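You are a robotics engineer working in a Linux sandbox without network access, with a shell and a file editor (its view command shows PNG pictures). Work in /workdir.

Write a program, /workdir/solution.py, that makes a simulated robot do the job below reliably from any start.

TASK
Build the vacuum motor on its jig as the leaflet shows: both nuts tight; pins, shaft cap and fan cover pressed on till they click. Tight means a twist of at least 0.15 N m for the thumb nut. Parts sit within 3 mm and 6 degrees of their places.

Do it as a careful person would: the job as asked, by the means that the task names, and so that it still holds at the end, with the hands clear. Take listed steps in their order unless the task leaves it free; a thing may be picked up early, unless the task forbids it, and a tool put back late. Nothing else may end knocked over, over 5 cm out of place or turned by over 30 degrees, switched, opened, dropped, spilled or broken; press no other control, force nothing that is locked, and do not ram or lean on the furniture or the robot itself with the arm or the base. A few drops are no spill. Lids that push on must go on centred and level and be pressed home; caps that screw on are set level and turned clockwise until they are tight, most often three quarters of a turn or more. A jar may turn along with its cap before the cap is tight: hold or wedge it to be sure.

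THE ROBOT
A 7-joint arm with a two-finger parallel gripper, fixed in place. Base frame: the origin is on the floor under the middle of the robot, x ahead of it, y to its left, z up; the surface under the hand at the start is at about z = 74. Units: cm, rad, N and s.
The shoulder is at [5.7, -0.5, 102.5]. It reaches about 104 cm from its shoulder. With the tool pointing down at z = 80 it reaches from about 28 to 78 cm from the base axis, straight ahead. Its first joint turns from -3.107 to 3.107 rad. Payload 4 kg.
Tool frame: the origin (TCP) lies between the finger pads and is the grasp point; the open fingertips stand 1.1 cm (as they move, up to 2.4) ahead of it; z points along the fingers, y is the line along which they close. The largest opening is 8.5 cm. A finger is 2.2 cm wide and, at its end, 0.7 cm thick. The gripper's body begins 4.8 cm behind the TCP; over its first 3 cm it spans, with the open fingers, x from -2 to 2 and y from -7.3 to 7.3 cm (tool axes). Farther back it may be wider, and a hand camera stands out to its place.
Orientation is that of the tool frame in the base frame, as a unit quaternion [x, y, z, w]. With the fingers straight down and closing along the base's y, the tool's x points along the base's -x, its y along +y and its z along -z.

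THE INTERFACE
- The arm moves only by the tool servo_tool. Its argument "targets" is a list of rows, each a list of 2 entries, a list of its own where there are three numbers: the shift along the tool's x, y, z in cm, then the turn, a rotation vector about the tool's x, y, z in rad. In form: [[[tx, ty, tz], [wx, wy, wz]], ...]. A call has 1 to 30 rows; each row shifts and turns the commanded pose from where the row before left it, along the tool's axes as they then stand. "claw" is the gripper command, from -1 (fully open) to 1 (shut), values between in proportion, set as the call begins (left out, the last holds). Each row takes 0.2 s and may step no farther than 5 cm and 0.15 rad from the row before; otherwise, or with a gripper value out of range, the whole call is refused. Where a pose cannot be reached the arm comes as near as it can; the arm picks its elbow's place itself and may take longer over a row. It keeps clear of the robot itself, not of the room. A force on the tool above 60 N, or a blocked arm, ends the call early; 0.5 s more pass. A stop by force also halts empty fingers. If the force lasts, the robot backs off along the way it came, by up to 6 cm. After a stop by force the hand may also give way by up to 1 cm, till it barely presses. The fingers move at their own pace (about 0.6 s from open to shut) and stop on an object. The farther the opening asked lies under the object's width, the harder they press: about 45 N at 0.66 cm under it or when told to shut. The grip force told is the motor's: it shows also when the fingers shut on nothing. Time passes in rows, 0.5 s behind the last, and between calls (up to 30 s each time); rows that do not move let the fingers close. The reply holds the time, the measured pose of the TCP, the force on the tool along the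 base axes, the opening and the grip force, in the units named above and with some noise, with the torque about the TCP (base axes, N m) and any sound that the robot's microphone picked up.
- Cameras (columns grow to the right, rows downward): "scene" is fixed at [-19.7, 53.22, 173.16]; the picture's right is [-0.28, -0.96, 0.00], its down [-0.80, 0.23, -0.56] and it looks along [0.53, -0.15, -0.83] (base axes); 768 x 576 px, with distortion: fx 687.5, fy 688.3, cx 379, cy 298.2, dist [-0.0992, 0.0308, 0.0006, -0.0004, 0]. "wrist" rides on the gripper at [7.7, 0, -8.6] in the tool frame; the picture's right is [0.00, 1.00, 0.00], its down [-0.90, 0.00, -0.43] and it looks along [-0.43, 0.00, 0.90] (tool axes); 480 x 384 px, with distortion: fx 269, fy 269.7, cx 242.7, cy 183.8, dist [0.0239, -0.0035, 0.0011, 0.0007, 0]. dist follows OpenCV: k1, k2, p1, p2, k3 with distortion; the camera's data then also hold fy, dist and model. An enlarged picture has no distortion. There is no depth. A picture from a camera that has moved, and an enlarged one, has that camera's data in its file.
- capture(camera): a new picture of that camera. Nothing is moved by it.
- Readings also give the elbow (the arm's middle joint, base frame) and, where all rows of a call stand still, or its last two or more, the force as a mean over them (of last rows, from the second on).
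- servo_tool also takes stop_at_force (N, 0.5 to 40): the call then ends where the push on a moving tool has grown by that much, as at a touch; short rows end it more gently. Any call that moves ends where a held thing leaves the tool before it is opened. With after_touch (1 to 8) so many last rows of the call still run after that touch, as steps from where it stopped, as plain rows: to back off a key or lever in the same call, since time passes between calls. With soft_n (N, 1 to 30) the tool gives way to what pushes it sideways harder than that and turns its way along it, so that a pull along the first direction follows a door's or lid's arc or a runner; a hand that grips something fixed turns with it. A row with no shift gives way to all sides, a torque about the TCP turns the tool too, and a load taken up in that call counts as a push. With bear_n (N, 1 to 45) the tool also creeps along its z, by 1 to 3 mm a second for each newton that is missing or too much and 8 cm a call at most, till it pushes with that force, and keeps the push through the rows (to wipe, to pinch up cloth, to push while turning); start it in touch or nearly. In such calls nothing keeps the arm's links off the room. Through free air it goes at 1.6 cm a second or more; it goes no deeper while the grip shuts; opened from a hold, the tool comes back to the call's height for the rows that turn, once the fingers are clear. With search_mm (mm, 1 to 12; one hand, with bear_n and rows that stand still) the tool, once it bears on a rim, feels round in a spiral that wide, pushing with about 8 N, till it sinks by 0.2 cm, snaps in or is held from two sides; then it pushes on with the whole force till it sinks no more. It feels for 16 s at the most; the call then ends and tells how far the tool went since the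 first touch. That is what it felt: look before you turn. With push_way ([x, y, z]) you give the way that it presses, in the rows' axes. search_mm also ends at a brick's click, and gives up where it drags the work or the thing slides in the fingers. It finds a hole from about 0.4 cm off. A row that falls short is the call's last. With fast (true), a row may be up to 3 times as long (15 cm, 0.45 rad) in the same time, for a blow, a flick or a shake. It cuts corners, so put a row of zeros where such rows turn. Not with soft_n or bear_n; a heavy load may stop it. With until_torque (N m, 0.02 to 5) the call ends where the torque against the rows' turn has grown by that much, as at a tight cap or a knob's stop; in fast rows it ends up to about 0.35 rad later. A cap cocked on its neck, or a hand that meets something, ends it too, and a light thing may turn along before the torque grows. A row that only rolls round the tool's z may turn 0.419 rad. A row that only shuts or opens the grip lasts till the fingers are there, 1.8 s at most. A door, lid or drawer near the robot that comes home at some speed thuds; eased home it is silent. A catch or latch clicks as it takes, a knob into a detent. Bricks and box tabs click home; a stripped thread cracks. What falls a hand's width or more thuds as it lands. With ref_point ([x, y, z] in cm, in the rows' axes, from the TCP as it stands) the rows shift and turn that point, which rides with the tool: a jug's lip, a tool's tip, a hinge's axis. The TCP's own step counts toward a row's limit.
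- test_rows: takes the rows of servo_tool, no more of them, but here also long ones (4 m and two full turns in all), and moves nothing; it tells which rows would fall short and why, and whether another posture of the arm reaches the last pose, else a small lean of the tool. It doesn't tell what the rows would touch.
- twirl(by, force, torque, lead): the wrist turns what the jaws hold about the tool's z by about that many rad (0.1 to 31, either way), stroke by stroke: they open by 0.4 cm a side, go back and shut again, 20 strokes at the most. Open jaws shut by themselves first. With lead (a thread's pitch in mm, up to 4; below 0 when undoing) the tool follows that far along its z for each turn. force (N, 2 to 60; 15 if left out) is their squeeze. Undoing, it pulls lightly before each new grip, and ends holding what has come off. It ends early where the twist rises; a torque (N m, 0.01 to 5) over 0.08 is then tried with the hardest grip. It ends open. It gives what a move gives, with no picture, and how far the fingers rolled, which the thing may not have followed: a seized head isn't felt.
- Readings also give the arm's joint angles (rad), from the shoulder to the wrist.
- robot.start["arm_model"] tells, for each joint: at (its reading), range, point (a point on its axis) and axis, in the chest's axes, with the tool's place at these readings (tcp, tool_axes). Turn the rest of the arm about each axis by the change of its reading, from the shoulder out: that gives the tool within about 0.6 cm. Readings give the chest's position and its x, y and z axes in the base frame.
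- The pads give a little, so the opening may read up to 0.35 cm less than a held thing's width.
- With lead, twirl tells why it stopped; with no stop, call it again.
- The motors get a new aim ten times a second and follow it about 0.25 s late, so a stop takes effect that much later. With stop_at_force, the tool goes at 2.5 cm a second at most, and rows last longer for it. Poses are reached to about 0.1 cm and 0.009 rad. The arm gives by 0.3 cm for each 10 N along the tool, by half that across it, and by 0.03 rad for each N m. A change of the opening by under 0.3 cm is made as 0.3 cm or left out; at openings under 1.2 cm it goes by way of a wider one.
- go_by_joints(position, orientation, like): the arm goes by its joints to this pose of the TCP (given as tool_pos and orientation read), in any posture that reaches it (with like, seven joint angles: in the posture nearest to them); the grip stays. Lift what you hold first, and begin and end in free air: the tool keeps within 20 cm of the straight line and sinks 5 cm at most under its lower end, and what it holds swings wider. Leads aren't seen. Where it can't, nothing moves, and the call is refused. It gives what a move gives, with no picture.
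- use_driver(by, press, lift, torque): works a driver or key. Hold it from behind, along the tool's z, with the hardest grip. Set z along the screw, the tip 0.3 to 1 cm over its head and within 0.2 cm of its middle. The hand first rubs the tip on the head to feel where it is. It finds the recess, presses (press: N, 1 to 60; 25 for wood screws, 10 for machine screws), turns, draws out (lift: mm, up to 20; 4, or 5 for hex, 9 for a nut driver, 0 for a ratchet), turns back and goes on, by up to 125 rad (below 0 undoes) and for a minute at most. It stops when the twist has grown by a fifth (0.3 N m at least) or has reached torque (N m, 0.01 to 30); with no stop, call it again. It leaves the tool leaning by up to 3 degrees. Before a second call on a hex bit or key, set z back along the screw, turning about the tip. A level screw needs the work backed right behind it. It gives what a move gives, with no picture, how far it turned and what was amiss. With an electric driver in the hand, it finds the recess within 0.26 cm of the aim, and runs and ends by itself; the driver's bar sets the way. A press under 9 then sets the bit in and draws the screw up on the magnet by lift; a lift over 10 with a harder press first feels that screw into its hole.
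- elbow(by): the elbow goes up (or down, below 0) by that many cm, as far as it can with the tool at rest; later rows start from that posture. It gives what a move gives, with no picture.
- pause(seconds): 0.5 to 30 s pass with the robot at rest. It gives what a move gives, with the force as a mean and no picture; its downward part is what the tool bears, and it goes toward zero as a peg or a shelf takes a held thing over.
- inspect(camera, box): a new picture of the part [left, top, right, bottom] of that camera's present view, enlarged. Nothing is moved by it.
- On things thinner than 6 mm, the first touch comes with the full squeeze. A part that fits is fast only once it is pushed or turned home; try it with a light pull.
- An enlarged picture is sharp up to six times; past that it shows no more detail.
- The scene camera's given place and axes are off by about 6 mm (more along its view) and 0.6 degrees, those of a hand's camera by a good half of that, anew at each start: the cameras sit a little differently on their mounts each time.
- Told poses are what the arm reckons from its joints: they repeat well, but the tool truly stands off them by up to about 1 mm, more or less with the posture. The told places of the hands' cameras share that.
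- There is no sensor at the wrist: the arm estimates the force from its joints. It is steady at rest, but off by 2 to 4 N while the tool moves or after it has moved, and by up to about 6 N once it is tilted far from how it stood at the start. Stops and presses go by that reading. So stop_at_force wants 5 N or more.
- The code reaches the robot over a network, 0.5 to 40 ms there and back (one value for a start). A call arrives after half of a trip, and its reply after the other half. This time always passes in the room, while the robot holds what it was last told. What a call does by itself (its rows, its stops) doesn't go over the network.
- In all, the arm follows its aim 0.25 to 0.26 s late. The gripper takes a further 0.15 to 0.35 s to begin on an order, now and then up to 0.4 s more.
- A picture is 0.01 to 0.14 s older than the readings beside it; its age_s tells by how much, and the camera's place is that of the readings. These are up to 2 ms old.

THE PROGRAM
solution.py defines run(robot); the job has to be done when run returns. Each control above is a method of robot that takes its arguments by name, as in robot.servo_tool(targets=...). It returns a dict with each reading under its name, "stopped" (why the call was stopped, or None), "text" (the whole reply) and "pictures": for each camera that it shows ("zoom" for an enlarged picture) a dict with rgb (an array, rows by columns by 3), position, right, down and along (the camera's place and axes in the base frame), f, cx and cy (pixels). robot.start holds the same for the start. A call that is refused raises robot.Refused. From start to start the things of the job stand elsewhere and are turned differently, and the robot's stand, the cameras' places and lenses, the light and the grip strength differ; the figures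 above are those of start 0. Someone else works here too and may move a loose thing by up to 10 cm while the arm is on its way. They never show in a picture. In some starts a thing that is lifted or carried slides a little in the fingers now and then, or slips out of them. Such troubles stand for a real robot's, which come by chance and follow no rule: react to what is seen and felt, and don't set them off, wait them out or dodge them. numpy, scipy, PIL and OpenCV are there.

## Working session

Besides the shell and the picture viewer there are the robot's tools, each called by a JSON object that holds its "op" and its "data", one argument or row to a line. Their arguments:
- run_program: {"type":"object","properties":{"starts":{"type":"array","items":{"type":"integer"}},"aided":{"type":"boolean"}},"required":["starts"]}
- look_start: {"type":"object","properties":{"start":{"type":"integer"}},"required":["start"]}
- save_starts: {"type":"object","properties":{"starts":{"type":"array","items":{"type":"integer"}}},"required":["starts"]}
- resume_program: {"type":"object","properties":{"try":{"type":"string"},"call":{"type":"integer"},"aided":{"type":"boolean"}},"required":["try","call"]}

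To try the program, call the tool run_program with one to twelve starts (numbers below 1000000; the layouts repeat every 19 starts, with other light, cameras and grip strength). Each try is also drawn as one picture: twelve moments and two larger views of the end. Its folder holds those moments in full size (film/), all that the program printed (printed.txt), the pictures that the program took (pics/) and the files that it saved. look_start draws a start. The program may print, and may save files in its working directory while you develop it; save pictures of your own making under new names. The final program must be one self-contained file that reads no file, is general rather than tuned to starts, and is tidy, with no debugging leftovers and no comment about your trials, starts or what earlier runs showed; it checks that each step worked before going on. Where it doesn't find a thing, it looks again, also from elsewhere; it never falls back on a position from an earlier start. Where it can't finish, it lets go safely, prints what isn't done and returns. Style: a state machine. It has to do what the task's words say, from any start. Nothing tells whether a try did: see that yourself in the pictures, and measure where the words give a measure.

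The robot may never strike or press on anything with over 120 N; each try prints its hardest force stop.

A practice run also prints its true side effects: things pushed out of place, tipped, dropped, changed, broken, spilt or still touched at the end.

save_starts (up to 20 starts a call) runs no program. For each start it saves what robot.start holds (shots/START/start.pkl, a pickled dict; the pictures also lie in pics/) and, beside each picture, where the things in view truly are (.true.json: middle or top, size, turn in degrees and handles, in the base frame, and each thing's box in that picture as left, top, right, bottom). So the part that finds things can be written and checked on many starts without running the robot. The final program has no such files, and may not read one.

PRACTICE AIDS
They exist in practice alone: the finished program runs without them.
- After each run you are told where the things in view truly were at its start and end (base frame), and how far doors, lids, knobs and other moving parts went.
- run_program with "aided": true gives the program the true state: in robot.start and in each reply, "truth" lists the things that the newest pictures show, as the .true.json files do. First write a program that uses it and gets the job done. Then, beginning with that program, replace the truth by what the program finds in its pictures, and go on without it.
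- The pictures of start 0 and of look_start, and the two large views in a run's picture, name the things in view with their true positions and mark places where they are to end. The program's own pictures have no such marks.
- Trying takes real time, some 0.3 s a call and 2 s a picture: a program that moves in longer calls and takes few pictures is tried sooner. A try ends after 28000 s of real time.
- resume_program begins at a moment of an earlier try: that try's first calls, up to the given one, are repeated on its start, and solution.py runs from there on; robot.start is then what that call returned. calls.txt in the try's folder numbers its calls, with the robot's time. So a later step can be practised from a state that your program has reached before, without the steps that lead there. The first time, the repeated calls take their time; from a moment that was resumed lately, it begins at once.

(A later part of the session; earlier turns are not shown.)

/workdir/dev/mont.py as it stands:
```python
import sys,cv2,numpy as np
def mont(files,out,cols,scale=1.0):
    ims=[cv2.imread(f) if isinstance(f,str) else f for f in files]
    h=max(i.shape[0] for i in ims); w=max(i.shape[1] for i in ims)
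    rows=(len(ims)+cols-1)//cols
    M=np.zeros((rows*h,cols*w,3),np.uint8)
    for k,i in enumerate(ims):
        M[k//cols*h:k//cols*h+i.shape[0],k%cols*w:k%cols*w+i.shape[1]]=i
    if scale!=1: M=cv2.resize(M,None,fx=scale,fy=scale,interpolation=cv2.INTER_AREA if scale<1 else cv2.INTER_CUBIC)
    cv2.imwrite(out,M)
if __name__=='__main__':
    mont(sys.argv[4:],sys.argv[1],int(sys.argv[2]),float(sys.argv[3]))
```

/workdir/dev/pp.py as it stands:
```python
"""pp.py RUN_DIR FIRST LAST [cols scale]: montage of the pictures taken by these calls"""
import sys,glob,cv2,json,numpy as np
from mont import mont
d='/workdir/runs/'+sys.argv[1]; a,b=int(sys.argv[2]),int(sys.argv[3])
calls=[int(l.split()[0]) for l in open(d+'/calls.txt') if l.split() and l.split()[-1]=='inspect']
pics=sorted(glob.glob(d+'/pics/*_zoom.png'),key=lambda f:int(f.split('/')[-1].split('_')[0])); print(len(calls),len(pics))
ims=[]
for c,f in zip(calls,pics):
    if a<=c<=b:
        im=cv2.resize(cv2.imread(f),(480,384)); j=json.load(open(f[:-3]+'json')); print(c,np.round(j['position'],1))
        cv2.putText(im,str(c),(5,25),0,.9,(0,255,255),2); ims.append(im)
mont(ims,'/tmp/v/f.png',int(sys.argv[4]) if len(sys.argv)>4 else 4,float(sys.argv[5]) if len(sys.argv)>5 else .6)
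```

View /tmp/v/f.png

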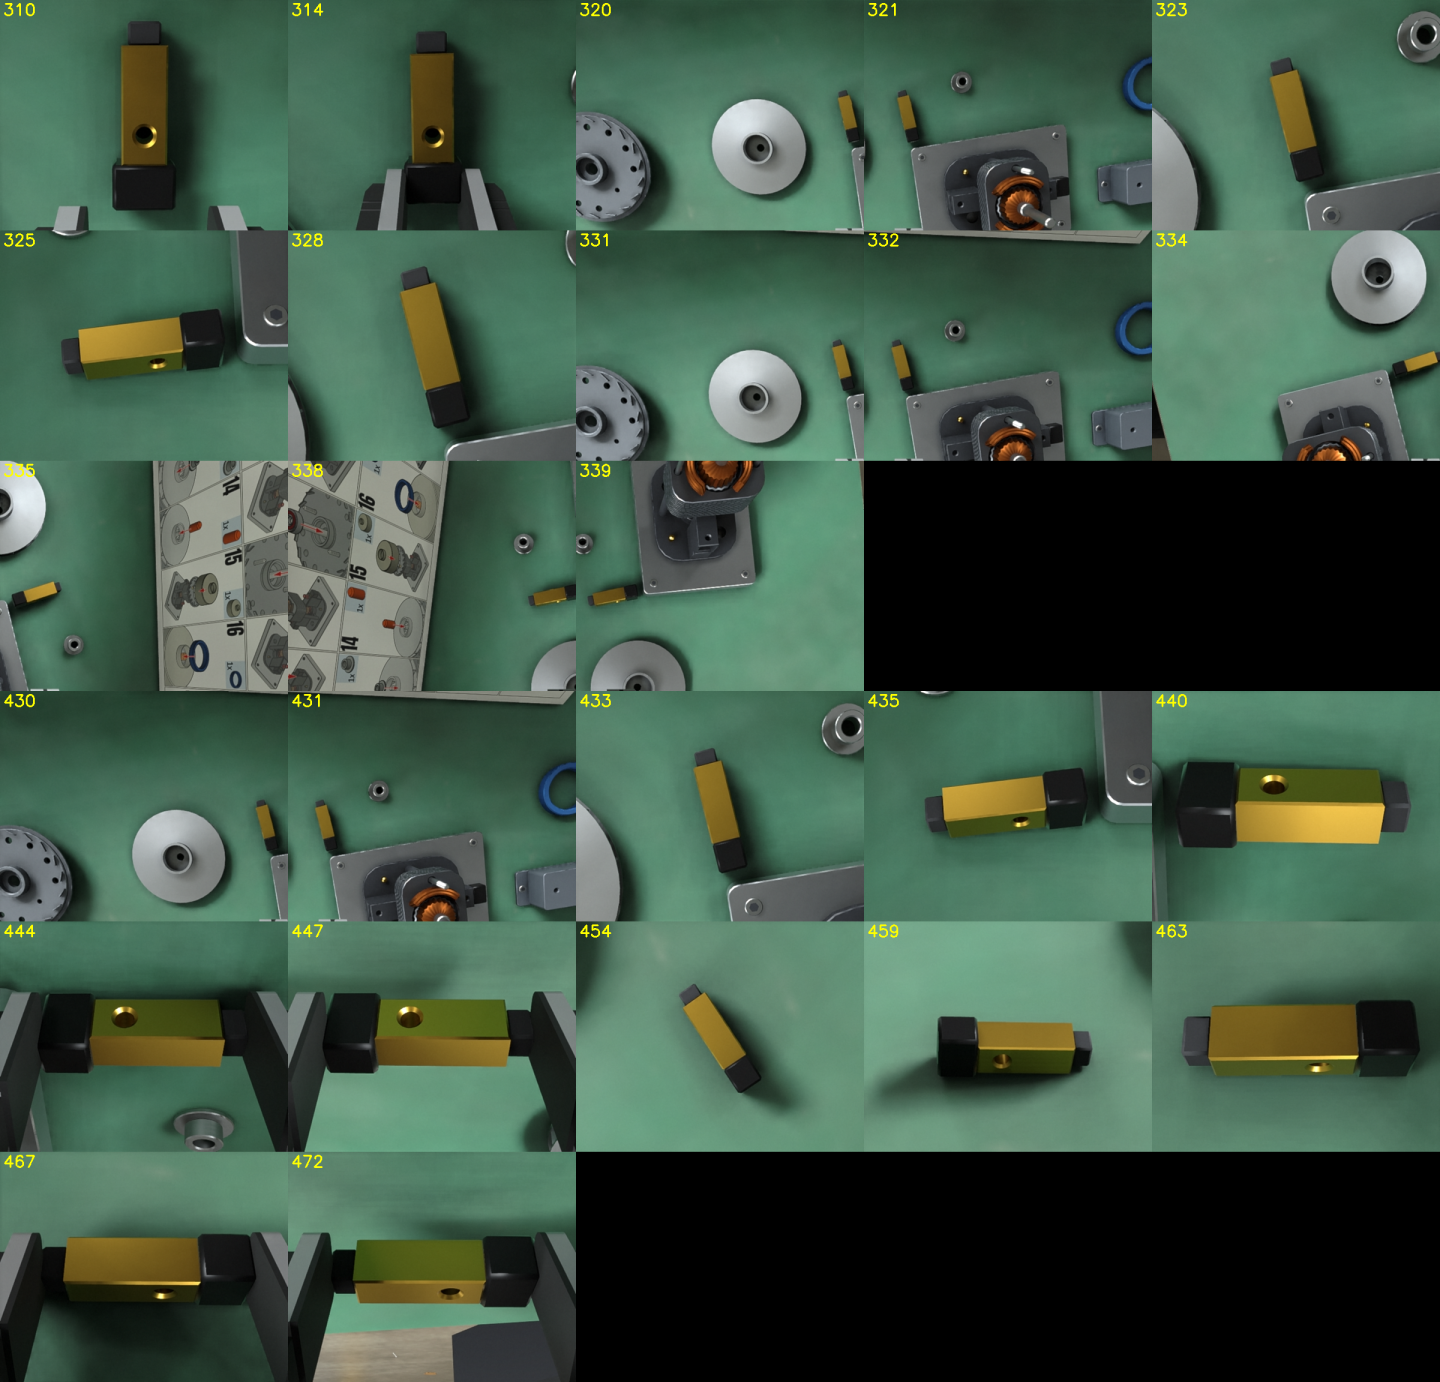

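{"op": "run_program", "data": {
  "starts": [149,150,151,152,153,154]
}}

```text
start 149: the program ran to its end; ended at 1133 s after 491 calls; force stops 0; side effects: none; picture: runs/060_start149/film.png
truly, at the start (base frame, cm): end frame middle [35.2, 27.8, 79.8], turned 118.0 degrees; wound stator middle [26.5, 46.1, 76.3], turned -27.0 degrees; wound rotor middle [88.5, -9.5, 76.0], turned 92.0 degrees; fan bracket middle [42.6, 49.8, 75.5], turned -131.0 degrees; shaft spacer middle [73.3, 17.0, 74.5], turned 99.0 degrees; fan impeller middle [51.4, 36.8, 75.0], turned 45.0 degrees; flanged collar middle [78.4, -13.0, 74.5], turned -48.0 degrees; inlet seal middle [88.4, -0.7, 74.5], turned 67.0 degrees; motor bearing middle [75.4, -9.7, 74.4], turned -104.0 degrees; brush holder middle [52.6, 10.1, 74.7], turned -23.0 degrees; motor bearing middle [77.8, 25.2, 74.4], turned -97.0 degrees; brush holder middle [44.2, 19.9, 74.7], turned 93.0 degrees; shaft cap middle [63.3, -2.3, 74.7], turned 45.0 degrees; fan cover middle [100.1, 13.0, 76.7], turned 179.0 degrees; lock pin middle [76.5, -3.2, 74.6], turned 79.0 degrees; lock pin middle [71.1, 26.4, 74.6], turned 178.0 degrees
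truly, at the end (base frame, cm): end frame middle [60.5, 20.9, 81.2], turned -45.0 degrees; wound stator middle [60.5, 20.9, 82.1], turned -45.0 degrees; fan bracket middle [42.6, 49.8, 75.5], turned -131.0 degrees; shaft spacer middle [73.3, 17.0, 74.5], turned 99.0 degrees; fan impeller middle [51.4, 36.8, 75.0], turned 45.0 degrees; flanged collar middle [78.4, -13.0, 74.5], turned -48.0 degrees; inlet seal middle [88.4, -0.7, 74.5], turned 67.0 degrees; motor bearing middle [75.4, -9.7, 74.4], turned -104.0 degrees; shaft cap middle [63.3, -2.3, 74.7], turned 45.0 degrees; fan cover middle [100.1, 13.0, 76.7], turned 179.0 degrees; lock pin middle [73.1, 1.2, 74.6], turned -124.0 degrees; thumb nut middle [67.3, 3.8, 74.9], turned -4.0 degrees; thumb nut middle [67.7, -12.6, 74.9], turned 156.0 degrees
end frame: done
lower bearing: the bearing left the fingers
lower bearing: done
stator: done
rotor: done
first brush holder: done
second brush holder: done
first lock pin: done
second lock pin: the lock pin left the fingers
second lock pin: the fingers did not get the lock pin
second lock pin: the fingers did not get the lock pin
second lock pin: the fingers did not get the lock pin
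second lock pin: the fingers did not get the lock pin
second lock pin: the fingers did not get the lock pin
second lock pin: the fingers did not get the lock pin
second lock pin: the fingers did not get the lock pin
second lock pin: the fingers did not get the lock pin
second lock pin: the fingers did not get the lock pin
Not done: second lock pin, fan bracket, upper bearing, first thumb nut, second thumb nut, spacer, impeller, collar, shaft cap, fan cover, inlet seal

start 150: the program ran to its end; ended at 1905 s after 836 calls; force stops 0; side effects: none; picture: runs/060_start150/film.png
truly, at the start (base frame, cm): end frame middle [21.6, 41.0, 79.8], turned -34.0 degrees; wound stator middle [8.5, 53.2, 76.3], turned 43.0 degrees; wound rotor middle [60.9, 33.2, 76.0], turned -79.0 degrees; fan bracket middle [30.3, 69.3, 75.5], turned 108.0 degrees; shaft spacer middle [27.3, 33.4, 74.5], turned 45.0 degrees; fan impeller middle [39.7, 52.4, 75.0], turned 146.0 degrees; flanged collar middle [43.4, 13.5, 74.5], turned -30.0 degrees; inlet seal middle [71.0, -7.2, 74.5], turned 30.0 degrees; motor bearing middle [63.3, 2.7, 74.4], turned 82.0 degrees; brush holder middle [39.5, 23.8, 74.7], turned -166.0 degrees; motor bearing middle [49.7, 48.0, 74.4], turned 139.0 degrees; brush holder middle [49.7, 23.5, 74.7], turned -160.0 degrees; shaft cap middle [55.3, 6.6, 74.7], turned -12.0 degrees; fan cover middle [82.1, 21.5, 76.7], turned 36.0 degrees; lock pin middle [66.8, 30.2, 74.6], turned -25.0 degrees; lock pin middle [32.3, 35.7, 74.6], turned -111.0 degrees
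truly, at the end (base frame, cm): end frame middle [46.3, 35.0, 81.2], turned 135.0 degrees; wound stator middle [46.3, 35.1, 82.1], turned -45.0 degrees; fan bracket middle [46.4, 35.0, 85.1], turned 135.0 degrees; fan impeller middle [46.4, 35.1, 88.7], turned 139.0 degrees; flanged collar middle [46.4, 35.0, 88.3], turned 13.0 degrees; inlet seal middle [46.4, 35.1, 90.3], turned 89.0 degrees; brush holder middle [43.4, 38.0, 78.5], turned 135.0 degrees; shaft cap middle [46.4, 35.1, 89.9], turned -88.0 degrees; fan cover middle [46.4, 35.0, 88.2], turned 67.0 degrees; lock pin middle [43.0, 38.4, 79.4], turned 16.0 degrees
end frame: done
lower bearing: done
stator: done
rotor: done
first brush holder: done
second brush holder: the brush holder doesn't show under the fingers
second brush holder: the brush holder left the fingers
second brush holder: done
first lock pin: done
second lock pin: done
fan bracket: done
upper bearing: done
first thumb nut: done
second thumb nut: done
spacer: done
impeller: done
collar: done
shaft cap: done
fan cover: done
inlet seal: done
The motor is built.

start 151: the program ran to its end; ended at 1867 s after 857 calls; force stops 0; side effects: none; picture: runs/060_start151/film.png
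truly, at the start (base frame, cm): end frame middle [38.3, 32.1, 79.8], turned -145.0 degrees; wound stator middle [22.4, 53.4, 76.3], turned 147.0 degrees; wound rotor middle [48.6, 5.0, 76.0], turned 156.0 degrees; fan bracket middle [41.6, 60.9, 75.5], turned -43.0 degrees; shaft spacer middle [59.0, 34.3, 74.5], turned -43.0 degrees; fan impeller middle [48.9, 42.1, 75.0], turned -55.0 degrees; flanged collar middle [61.4, 9.9, 74.5], turned -14.0 degrees; inlet seal middle [83.5, 13.0, 74.5], turned 134.0 degrees; motor bearing middle [41.4, 20.6, 74.4], turned -101.0 degrees; brush holder middle [64.2, 31.8, 74.7], turned -116.0 degrees; motor bearing middle [43.9, 13.3, 74.4], turned -91.0 degrees; brush holder middle [62.2, -1.4, 74.7], turned -128.0 degrees; shaft cap middle [73.9, 24.1, 74.7], turned -125.0 degrees; fan cover middle [97.6, 8.2, 76.7], turned -116.0 degrees; lock pin middle [66.8, 26.7, 74.6], turned 177.0 degrees; lock pin middle [55.2, 4.9, 74.6], turned -50.0 degrees
truly, at the end (base frame, cm): end frame middle [57.0, 24.4, 81.2], turned 135.0 degrees; wound stator middle [56.9, 24.5, 82.1], turned 135.0 degrees; fan bracket middle [56.9, 24.4, 85.1], turned -45.0 degrees; fan impeller middle [57.0, 24.4, 88.8], turned -69.0 degrees; flanged collar middle [57.0, 24.5, 88.4], turned 0.0 degrees; inlet seal middle [56.9, 24.4, 90.3], turned 146.0 degrees; brush holder middle [59.9, 21.5, 78.5], turned -45.0 degrees; shaft cap middle [57.0, 24.5, 89.9], turned -64.0 degrees; fan cover middle [56.9, 24.4, 88.2], turned -177.0 degrees; lock pin middle [60.3, 21.1, 79.4], turned 32.0 degrees
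end frame: done
lower bearing: done
stator: done
rotor: done
first brush holder: done
second brush holder: done
first lock pin: done
second lock pin: done
fan bracket: done
upper bearing: done
first thumb nut: done
second thumb nut: done
spacer: done
impeller: done
collar: done
shaft cap: done
fan cover: done
inlet seal: done
The motor is built.

start 152: the program ran to its end; ended at 1413 s after 875 calls; force stops 0; side effects: none; picture: runs/060_start152/film.png
truly, at the start (base frame, cm): end frame middle [25.2, 42.9, 79.8], turned -14.0 degrees; wound stator middle [13.8, 56.0, 76.3], turned -139.0 degrees; wound rotor middle [55.9, 0.4, 76.0], turned -8.0 degrees; fan bracket middle [23.1, 70.0, 75.5], turned -80.0 degrees; shaft spacer middle [35.6, 48.5, 74.5], turned -54.0 degrees; fan impeller middle [40.8, 56.9, 75.0], turned -44.0 degrees; flanged collar middle [48.6, 22.7, 74.5], turned -15.0 degrees; inlet seal middle [54.6, 43.1, 74.5], turned 122.0 degrees; motor bearing middle [35.4, 21.6, 74.4], turned 52.0 degrees; brush holder middle [29.1, 31.4, 74.7], turned 56.0 degrees; motor bearing middle [67.5, -3.2, 74.4], turned 170.0 degrees; brush holder middle [48.9, 46.7, 74.7], turned -140.0 degrees; shaft cap middle [62.3, 38.0, 74.7], turned 169.0 degrees; fan cover middle [80.7, 10.7, 76.7], turned -14.0 degrees; lock pin middle [67.4, 5.3, 74.6], turned -107.0 degrees; lock pin middle [54.7, 48.3, 74.6], turned 79.0 degrees
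truly, at the end (base frame, cm): end frame middle [46.3, 35.0, 81.2], turned -45.0 degrees; wound stator middle [46.3, 35.0, 82.1], turned 135.0 degrees; wound rotor middle [46.3, 35.0, 82.9], turned 59.0 degrees; fan bracket middle [23.1, 70.0, 75.5], turned -80.0 degrees; shaft spacer middle [35.6, 48.5, 74.5], turned -54.0 degrees; fan impeller middle [40.8, 56.9, 75.0], turned -44.0 degrees; flanged collar middle [48.6, 22.7, 74.5], turned -15.0 degrees; inlet seal middle [54.6, 43.1, 74.5], turned 122.0 degrees; brush holder middle [49.2, 32.0, 78.5], turned -45.0 degrees; motor bearing middle [67.5, -3.2, 74.4], turned 170.0 degrees; brush holder middle [43.4, 38.0, 78.5], turned 135.0 degrees; shaft cap middle [62.3, 38.0, 74.7], turned 169.0 degrees; fan cover middle [80.7, 10.7, 76.7], turned -14.0 degrees; lock pin middle [43.0, 38.3, 79.4], turned 15.0 degrees; thumb nut middle [50.4, 11.0, 74.9], turned -92.0 degrees; thumb nut middle [45.4, 14.1, 74.9], turned 79.0 degrees
end frame: done
lower bearing: done
stator: done
rotor: the rotor left the fingers
rotor: done
first brush holder: done
second brush holder: done
first lock pin: the lock pin left the fingers
first lock pin: the lock pin doesn't show anywhere
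first lock pin: done
second lock pin: the lock pin doesn't show anywhere
second lock pin: the lock pin doesn't show anywhere
second lock pin: the lock pin doesn't show anywhere
second lock pin: the lock pin doesn't show anywhere
second lock pin: the lock pin doesn't show anywhere
second lock pin: the lock pin doesn't show anywhere
second lock pin: the lock pin doesn't show anywhere
second lock pin: the lock pin doesn't show anywhere
second lock pin: the lock pin doesn't show anywhere
second lock pin: the lock pin doesn't show anywhere
Not done: second lock pin, fan bracket, upper bearing, first thumb nut, second thumb nut, spacer, impeller, collar, shaft cap, fan cover, inlet seal

start 153: the program ran to its end; ended at 2077 s after 964 calls; force stops 0; side effects: none; picture: runs/060_start153/film.png
truly, at the start (base frame, cm): end frame middle [28.3, 40.0, 79.8], turned -49.0 degrees; wound stator middle [13.6, 50.6, 76.3], turned -73.0 degrees; wound rotor middle [56.9, 5.0, 76.0], turned 34.0 degrees; fan bracket middle [24.2, 69.9, 75.5], turned 68.0 degrees; shaft spacer middle [76.8, 3.4, 74.5], turned -178.0 degrees; fan impeller middle [47.5, 51.4, 75.0], turned 56.0 degrees; flanged collar middle [36.2, 31.6, 74.5], turned -143.0 degrees; inlet seal middle [59.9, 36.0, 74.5], turned -165.0 degrees; motor bearing middle [35.7, 24.6, 74.4], turned -170.0 degrees; brush holder middle [42.3, 27.4, 74.7], turned -48.0 degrees; motor bearing middle [44.7, 19.5, 74.4], turned 39.0 degrees; brush holder middle [50.4, 16.5, 74.7], turned -133.0 degrees; shaft cap middle [70.2, 1.2, 74.7], turned -169.0 degrees; fan cover middle [81.3, 13.4, 76.7], turned -45.0 degrees; lock pin middle [90.5, 17.6, 74.6], turned 90.0 degrees; lock pin middle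 [73.3, 9.2, 74.6], turned -144.0 degrees
truly, at the end (base frame, cm): end frame middle [49.9, 31.5, 81.2], turned 135.0 degrees; wound stator middle [49.8, 31.5, 82.1], turned -45.0 degrees; wound rotor middle [49.9, 31.5, 82.9], turned -128.0 degrees; fan bracket middle [49.9, 31.5, 85.1], turned -45.0 degrees; fan impeller middle [49.9, 31.5, 88.8], turned 40.0 degrees; flanged collar middle [49.9, 31.5, 88.4], turned -179.0 degrees; inlet seal middle [49.9, 31.5, 90.3], turned 165.0 degrees; brush holder middle [52.9, 28.6, 78.5], turned -45.0 degrees; shaft cap middle [49.9, 31.5, 89.9], turned -92.0 degrees; fan cover middle [49.9, 31.5, 88.2], turned -14.0 degrees; lock pin middle [53.2, 28.2, 79.4], turned -135.0 degrees
end frame: done
lower bearing: done
stator: done
rotor: the rotor left the fingers
rotor: done
first brush holder: done
second brush holder: done
first lock pin: done
second lock pin: the arm does not get there
second lock pin: the lock pin left the fingers
second lock pin: done
fan bracket: done
upper bearing: done
first thumb nut: done
second thumb nut: the thumb nut left the fingers
second thumb nut: done
spacer: done
impeller: done
collar: done
shaft cap: done
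fan cover: done
inlet seal: the inlet seal left the fingers
inlet seal: done
The motor is built.

start 154: the program ran to its end; ended at 1756 s after 809 calls; force stops 0; side effects: none; picture: runs/060_start154/film.png
truly, at the start (base frame, cm): end frame middle [38.2, 25.4, 79.8], turned 121.0 degrees; wound stator middle [23.1, 38.2, 76.3], turned 134.0 degrees; wound rotor middle [73.0, -10.8, 76.0], turned 175.0 degrees; fan bracket middle [44.0, 57.2, 75.5], turned -154.0 degrees; shaft spacer middle [61.6, -3.8, 74.5], turned 125.0 degrees; fan impeller middle [49.8, 38.0, 75.0], turned -168.0 degrees; flanged collar middle [69.7, 1.3, 74.5], turned 13.0 degrees; inlet seal middle [74.2, 21.6, 74.5], turned -61.0 degrees; motor bearing middle [48.0, 16.0, 74.4], turned 5.0 degrees; brush holder middle [54.5, 6.9, 74.7], turned -153.0 degrees; motor bearing middle [79.4, 12.5, 74.4], turned -53.0 degrees; brush holder middle [66.2, 27.3, 74.7], turned 140.0 degrees; shaft cap middle [59.7, 11.6, 74.7], turned 128.0 degrees; fan cover middle [93.3, 7.1, 76.7], turned 93.0 degrees; lock pin middle [58.8, -6.6, 74.6], turned 169.0 degrees; lock pin middle [68.9, 5.5, 74.6], turned -55.0 degrees
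truly, at the end (base frame, cm): end frame middle [56.9, 24.4, 81.2], turned -45.0 degrees; wound stator middle [57.0, 24.4, 82.1], turned 135.0 degrees; fan bracket middle [56.9, 24.4, 85.1], turned 135.0 degrees; fan impeller middle [56.9, 24.4, 88.7], turned 177.0 degrees; flanged collar middle [56.9, 24.4, 88.3], turned 26.0 degrees; inlet seal middle [57.0, 24.4, 90.3], turned -15.0 degrees; motor bearing middle [56.9, 24.4, 76.8], turned 11.0 degrees; brush holder middle [59.9, 21.5, 78.5], turned -45.0 degrees; shaft cap middle [56.9, 24.4, 89.9], turned -59.0 degrees; fan cover middle [56.9, 24.4, 88.2], turned 122.0 degrees; lock pin middle [60.2, 21.1, 79.4], turned -163.0 degrees
end frame: done
lower bearing: done
stator: done
rotor: done
first brush holder: done
second brush holder: done
first lock pin: done
second lock pin: done
fan bracket: done
upper bearing: done
first thumb nut: done
second thumb nut: done
spacer: done
impeller: done
collar: done
shaft cap: done
fan cover: done
inlet seal: done
The motor is built.
```

```bash
cd /workdir; cd dev; tail -150 ../runs/060_start149/calls.txt | awk '{printf "%s:%s:%s ", $1,$2,substr($4,1,3)} END{print ""}'; ./py pp.py 060_start149 365 430 5 .6
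```

```text
341:650.7:ins 342:654.1:ser 343:654.1:ins 344:656.7:ser 345:658.5:ser 346:663.1:go_ 347:667.7:go_ 348:668.9:ser 349:670.9:ser 350:672.0:ser 351:673.9:ser 352:675.2:ser 353:676.5:ser 354:677.8:ser 355:679.1:ser 356:680.4:ser 357:681.7:ser 358:683.2:ser 359:684.4:ser 360:685.5:ser 361:689.2:ser 362:689.2:ins 363:692.2:go_ 364:695.5:go_ 365:695.5:ins 366:701.5:ser 367:701.5:ins 368:704.3:ser 369:708.7:go_ 370:709.8:ser 371:709.8:ins 372:711.6:ser 373:712.9:ser 374:714.4:ser 375:714.4:ins 376:715.6:ser 377:717.5:ser 378:718.2:ser 379:719.9:ser 380:723.2:ser 381:723.2:ins 382:727.5:go_ 383:731.8:go_ 384:731.8:ins 385:735.3:ser 386:735.3:ins 387:735.3:ins 388:738.5:go_ 389:738.5:ins 390:740.9:ser 391:740.9:ins 392:772.2:ser 393:773.4:ser 394:778.5:go_ 395:782.2:go_ 396:783.5:ser 397:783.6:ins 398:785.3:ser 399:786.8:ser 400:788.0:ser 401:788.0:ins 402:789.2:ser 403:790.2:ser 404:792.8:ser 405:792.8:ins 406:823.5:ser 407:826.5:ser 408:826.5:ins 409:828.3:ser 410:829.6:ser 411:830.7:ser 412:830.7:ins 413:831.7:ser 414:833.4:ser 415:836.6:ser 416:836.6:ins 417:867.4:ser 418:870.4:ser 419:870.4:ins 420:872.1:ser 421:873.6:ser 422:874.9:ser 423:876.0:ser 424:877.2:ser 425:879.7:ser 426:879.7:ins 427:910.4:ser 428:913.0:ser 429:913.1:ins 430:914.8:ser 431:916.1:ser 432:917.2:ser 433:917.2:ins 434:918.5:ser 435:919.4:ser 436:921.9:ser 437:921.9:ins 438:952.6:ser 439:955.4:ser 440:955.4:ins 441:957.2:ser 442:958.5:ser 443:959.6:ser 444:959.6:ins 445:960.8:ser 446:961.9:ser 447:964.5:ser 448:964.5:ins 449:995.2:ser 450:997.8:ser 451:997.9:ins 452:999.6:ser 453:1000.9:ser 454:1002.0:ser 455:1002.0:ins 456:1003.1:ser 457:1004.2:ser 458:1006.7:ser 459:1006.7:ins 460:1037.5:ser 461:1040.1:ser 462:1040.1:ins 463:1041.9:ser 464:1043.4:ser 465:1044.5:ser 466:1045.6:ser 467:1046.5:ser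 468:1049.0:ser 469:1049.0:ins 470:1079.8:ser 471:1082.6:ser 472:1082.6:ins 473:1084.3:ser 474:1085.7:ser 475:1086.8:ser 476:1086.8:ins 477:1088.0:ser 478:1089.1:ser 479:1091.5:ser 480:1091.5:ins 481:1122.2:ser 482:1125.0:ser 483:1125.0:ins 484:1126.8:ser 485:1128.1:ser 486:1129.2:ser 487:1129.2:ins 488:1130.6:ser 489:1131.7:ser 490:1132.8:ser 
139 139
365 [66.   0.4 91.2]
367 [76.6 -3.1 95.2]
371 [76.7 -2.6 92. ]
375 [76.7 -2.8 88.1]
381 [76.4 -3.1 95.1]
384 [69.2  3.5 92.6]
386 [ 76.4  -3.2 112. ]
387 [ 76.4  -3.2 112. ]
389 [74.   0.8 95.1]
391 [63.8  9.2 98.7]
397 [77.3  6.6 89.5]
401 [77.2  6.4 85.4]
405 [73.8  0.7 95.3]
408 [77.2  6.4 89.4]
412 [77.3  6.5 85.5]
416 [73.9  0.6 95.2]
419 [77.3  6.4 89.6]
426 [74.1  0.6 95.3]
429 [77.1  6.7 89.4]
```

View /tmp/v/f.png

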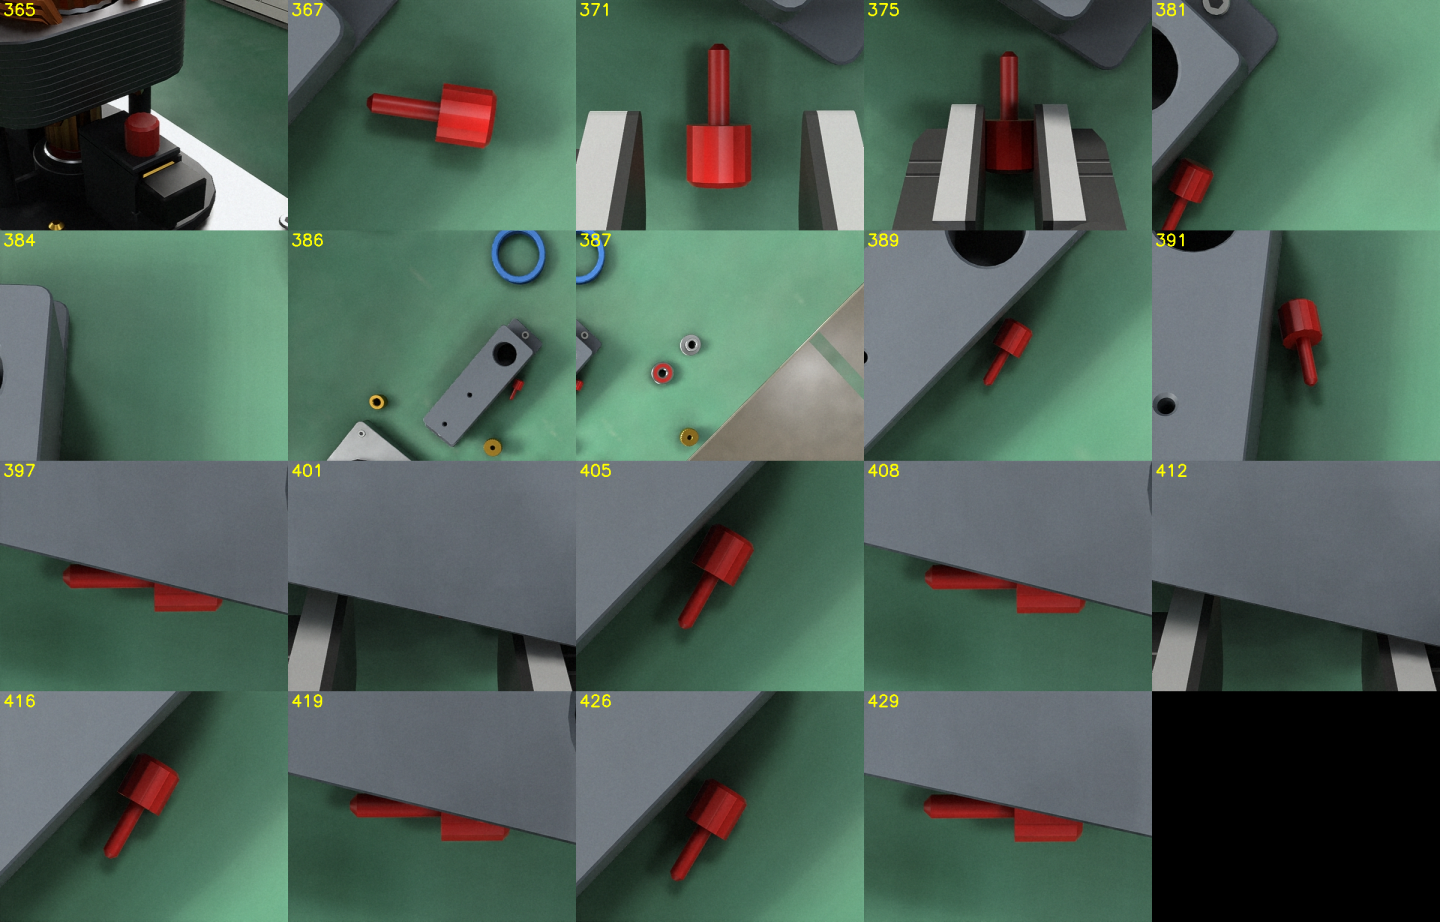

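```bash
cd /workdir/dev; awk '$1>255 && $1<420' ../runs/060_start152/calls.txt | awk '{printf "%s:%s:%s ", $1,$2,substr($4,1,3)} END{print ""}'; ./py pp.py 060_start152 285 345 6 .5
```

```text
256:452.1:go_ 257:457.0:go_ 258:457.0:ins 259:460.4:ser 260:460.4:ins 261:461.7:ser 262:467.2:go_ 263:467.2:ins 264:468.9:ser 265:470.2:ser 266:471.3:ser 267:471.3:ins 268:472.4:ser 269:477.2:ser 270:477.2:ins 271:477.3:ins 272:478.4:ser 273:479.5:ser 274:483.6:ser 275:484.8:ser 276:486.1:ser 277:491.1:ser 278:491.1:ins 279:494.1:ser 280:494.1:ins 281:496.3:ser 282:500.2:go_ 283:502.9:go_ 284:504.2:ser 285:504.2:ins 286:535.5:ser 287:537.2:ser 288:537.2:ins 289:539.0:ser 290:540.3:ser 291:541.4:ser 292:541.4:ins 293:542.4:ser 294:545.3:ser 295:545.3:ins 296:546.5:ser 297:547.6:ser 298:548.9:ser 299:550.5:ser 300:551.8:ser 301:553.1:go_ 302:553.1:ins 303:554.8:ser 304:557.6:go_ 305:560.6:go_ 306:560.6:ins 307:562.4:ser 308:563.7:ser 309:564.8:ser 310:564.8:ins 311:565.9:ser 312:568.8:ser 313:571.1:go_ 314:571.8:ser 315:572.7:ser 316:575.8:go_ 317:579.1:go_ 318:582.0:go_ 319:582.0:ins 320:582.0:ins 321:584.6:ser 322:584.6:ins 323:588.8:ser 324:588.8:ins 325:597.5:go_ 326:601.3:go_ 327:601.3:ins 328:601.3:ins 329:604.8:ser 330:604.8:ins 331:604.9:ins 332:610.0:ser 333:610.0:ins 334:610.1:ins 335:616.2:ser 336:616.2:ins 337:616.2:ins 338:618.0:ser 339:618.0:ins 340:618.0:ins 341:619.4:ser 342:619.4:ins 343:619.4:ins 344:621.5:go_ 345:621.5:ins 346:621.6:ins 347:624.1:go_ 348:624.1:ins 349:624.1:ins 350:625.6:ser 351:625.7:ins 352:625.7:ins 353:627.4:ser 354:627.4:ins 355:627.4:ins 356:629.2:ser 357:629.2:ins 358:629.2:ins 359:630.5:ser 360:630.5:ins 361:630.6:ins 362:632.9:ser 363:632.9:ins 364:632.9:ins 365:640.4:ser 366:642.9:ser 367:642.9:ins 368:674.0:ser 369:678.4:ser 370:678.4:ins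 371:680.2:ser 372:681.5:ser 373:682.6:ser 374:682.6:ins 375:683.6:ser 376:685.4:ser 377:688.3:go_ 378:691.0:go_ 379:692.3:ser 380:692.3:ins 381:692.4:ins 382:693.5:ser 383:694.6:ser 384:696.2:ser 385:697.8:ser 386:699.6:ser 387:700.9:ser 388:706.1:ser 389:706.1:ins 390:709.9:ser 391:709.9:ins 392:713.1:ser 393:714.3:ser 394:717.9:go_ 395:720.2:go_ 396:721.3:ser 397:721.3:ins 398:723.0:ser 399:724.4:ser 400:725.7:ser 401:725.7:ins 402:726.7:ser 403:732.2:ser 404:732.2:ins 405:732.4:ins 406:733.6:ser 407:734.8:ser 408:736.5:ser 409:738.0:ser 410:739.5:ser 411:740.8:ser 412:742.4:ser 413:746.7:go_ 414:746.7:ins 415:750.8:ser 416:750.8:ins 417:753.4:ser 418:755.1:ser 419:760.6:go_ 
422 422
285 [54.6 48.3 95.1]
288 [55.5 52.4 91. ]
292 [55.5 52.3 87.1]
295 [26.3 59.6 89.1]
302 [25.5 55.4 95.1]
306 [25.7 56.1 92.1]
310 [25.6 56.1 88. ]
319 [ 40.5  57.9 111.9]
320 [ 40.5  57.9 111.9]
322 [25.1 63.8 95.1]
324 [16.9 58.4 92.6]
327 [ 40.4  57.8 112. ]
328 [ 40.4  57.8 112. ]
330 [ 44.6  51.5 111.2]
331 [ 44.6  51.5 111.2]
333 [ 32.9  58.4 111.2]
334 [ 32.9  58.4 111.2]
336 [ 22.7  36.3 116. ]
337 [ 22.7  36.3 116. ]
339 [ 31.1  54.6 115.9]
340 [ 31.1  54.6 115.9]
342 [ 33.6  60.  116.4]
343 [ 33.6  60.  116.4]
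345 [ 60.5  44.  116.1]
```

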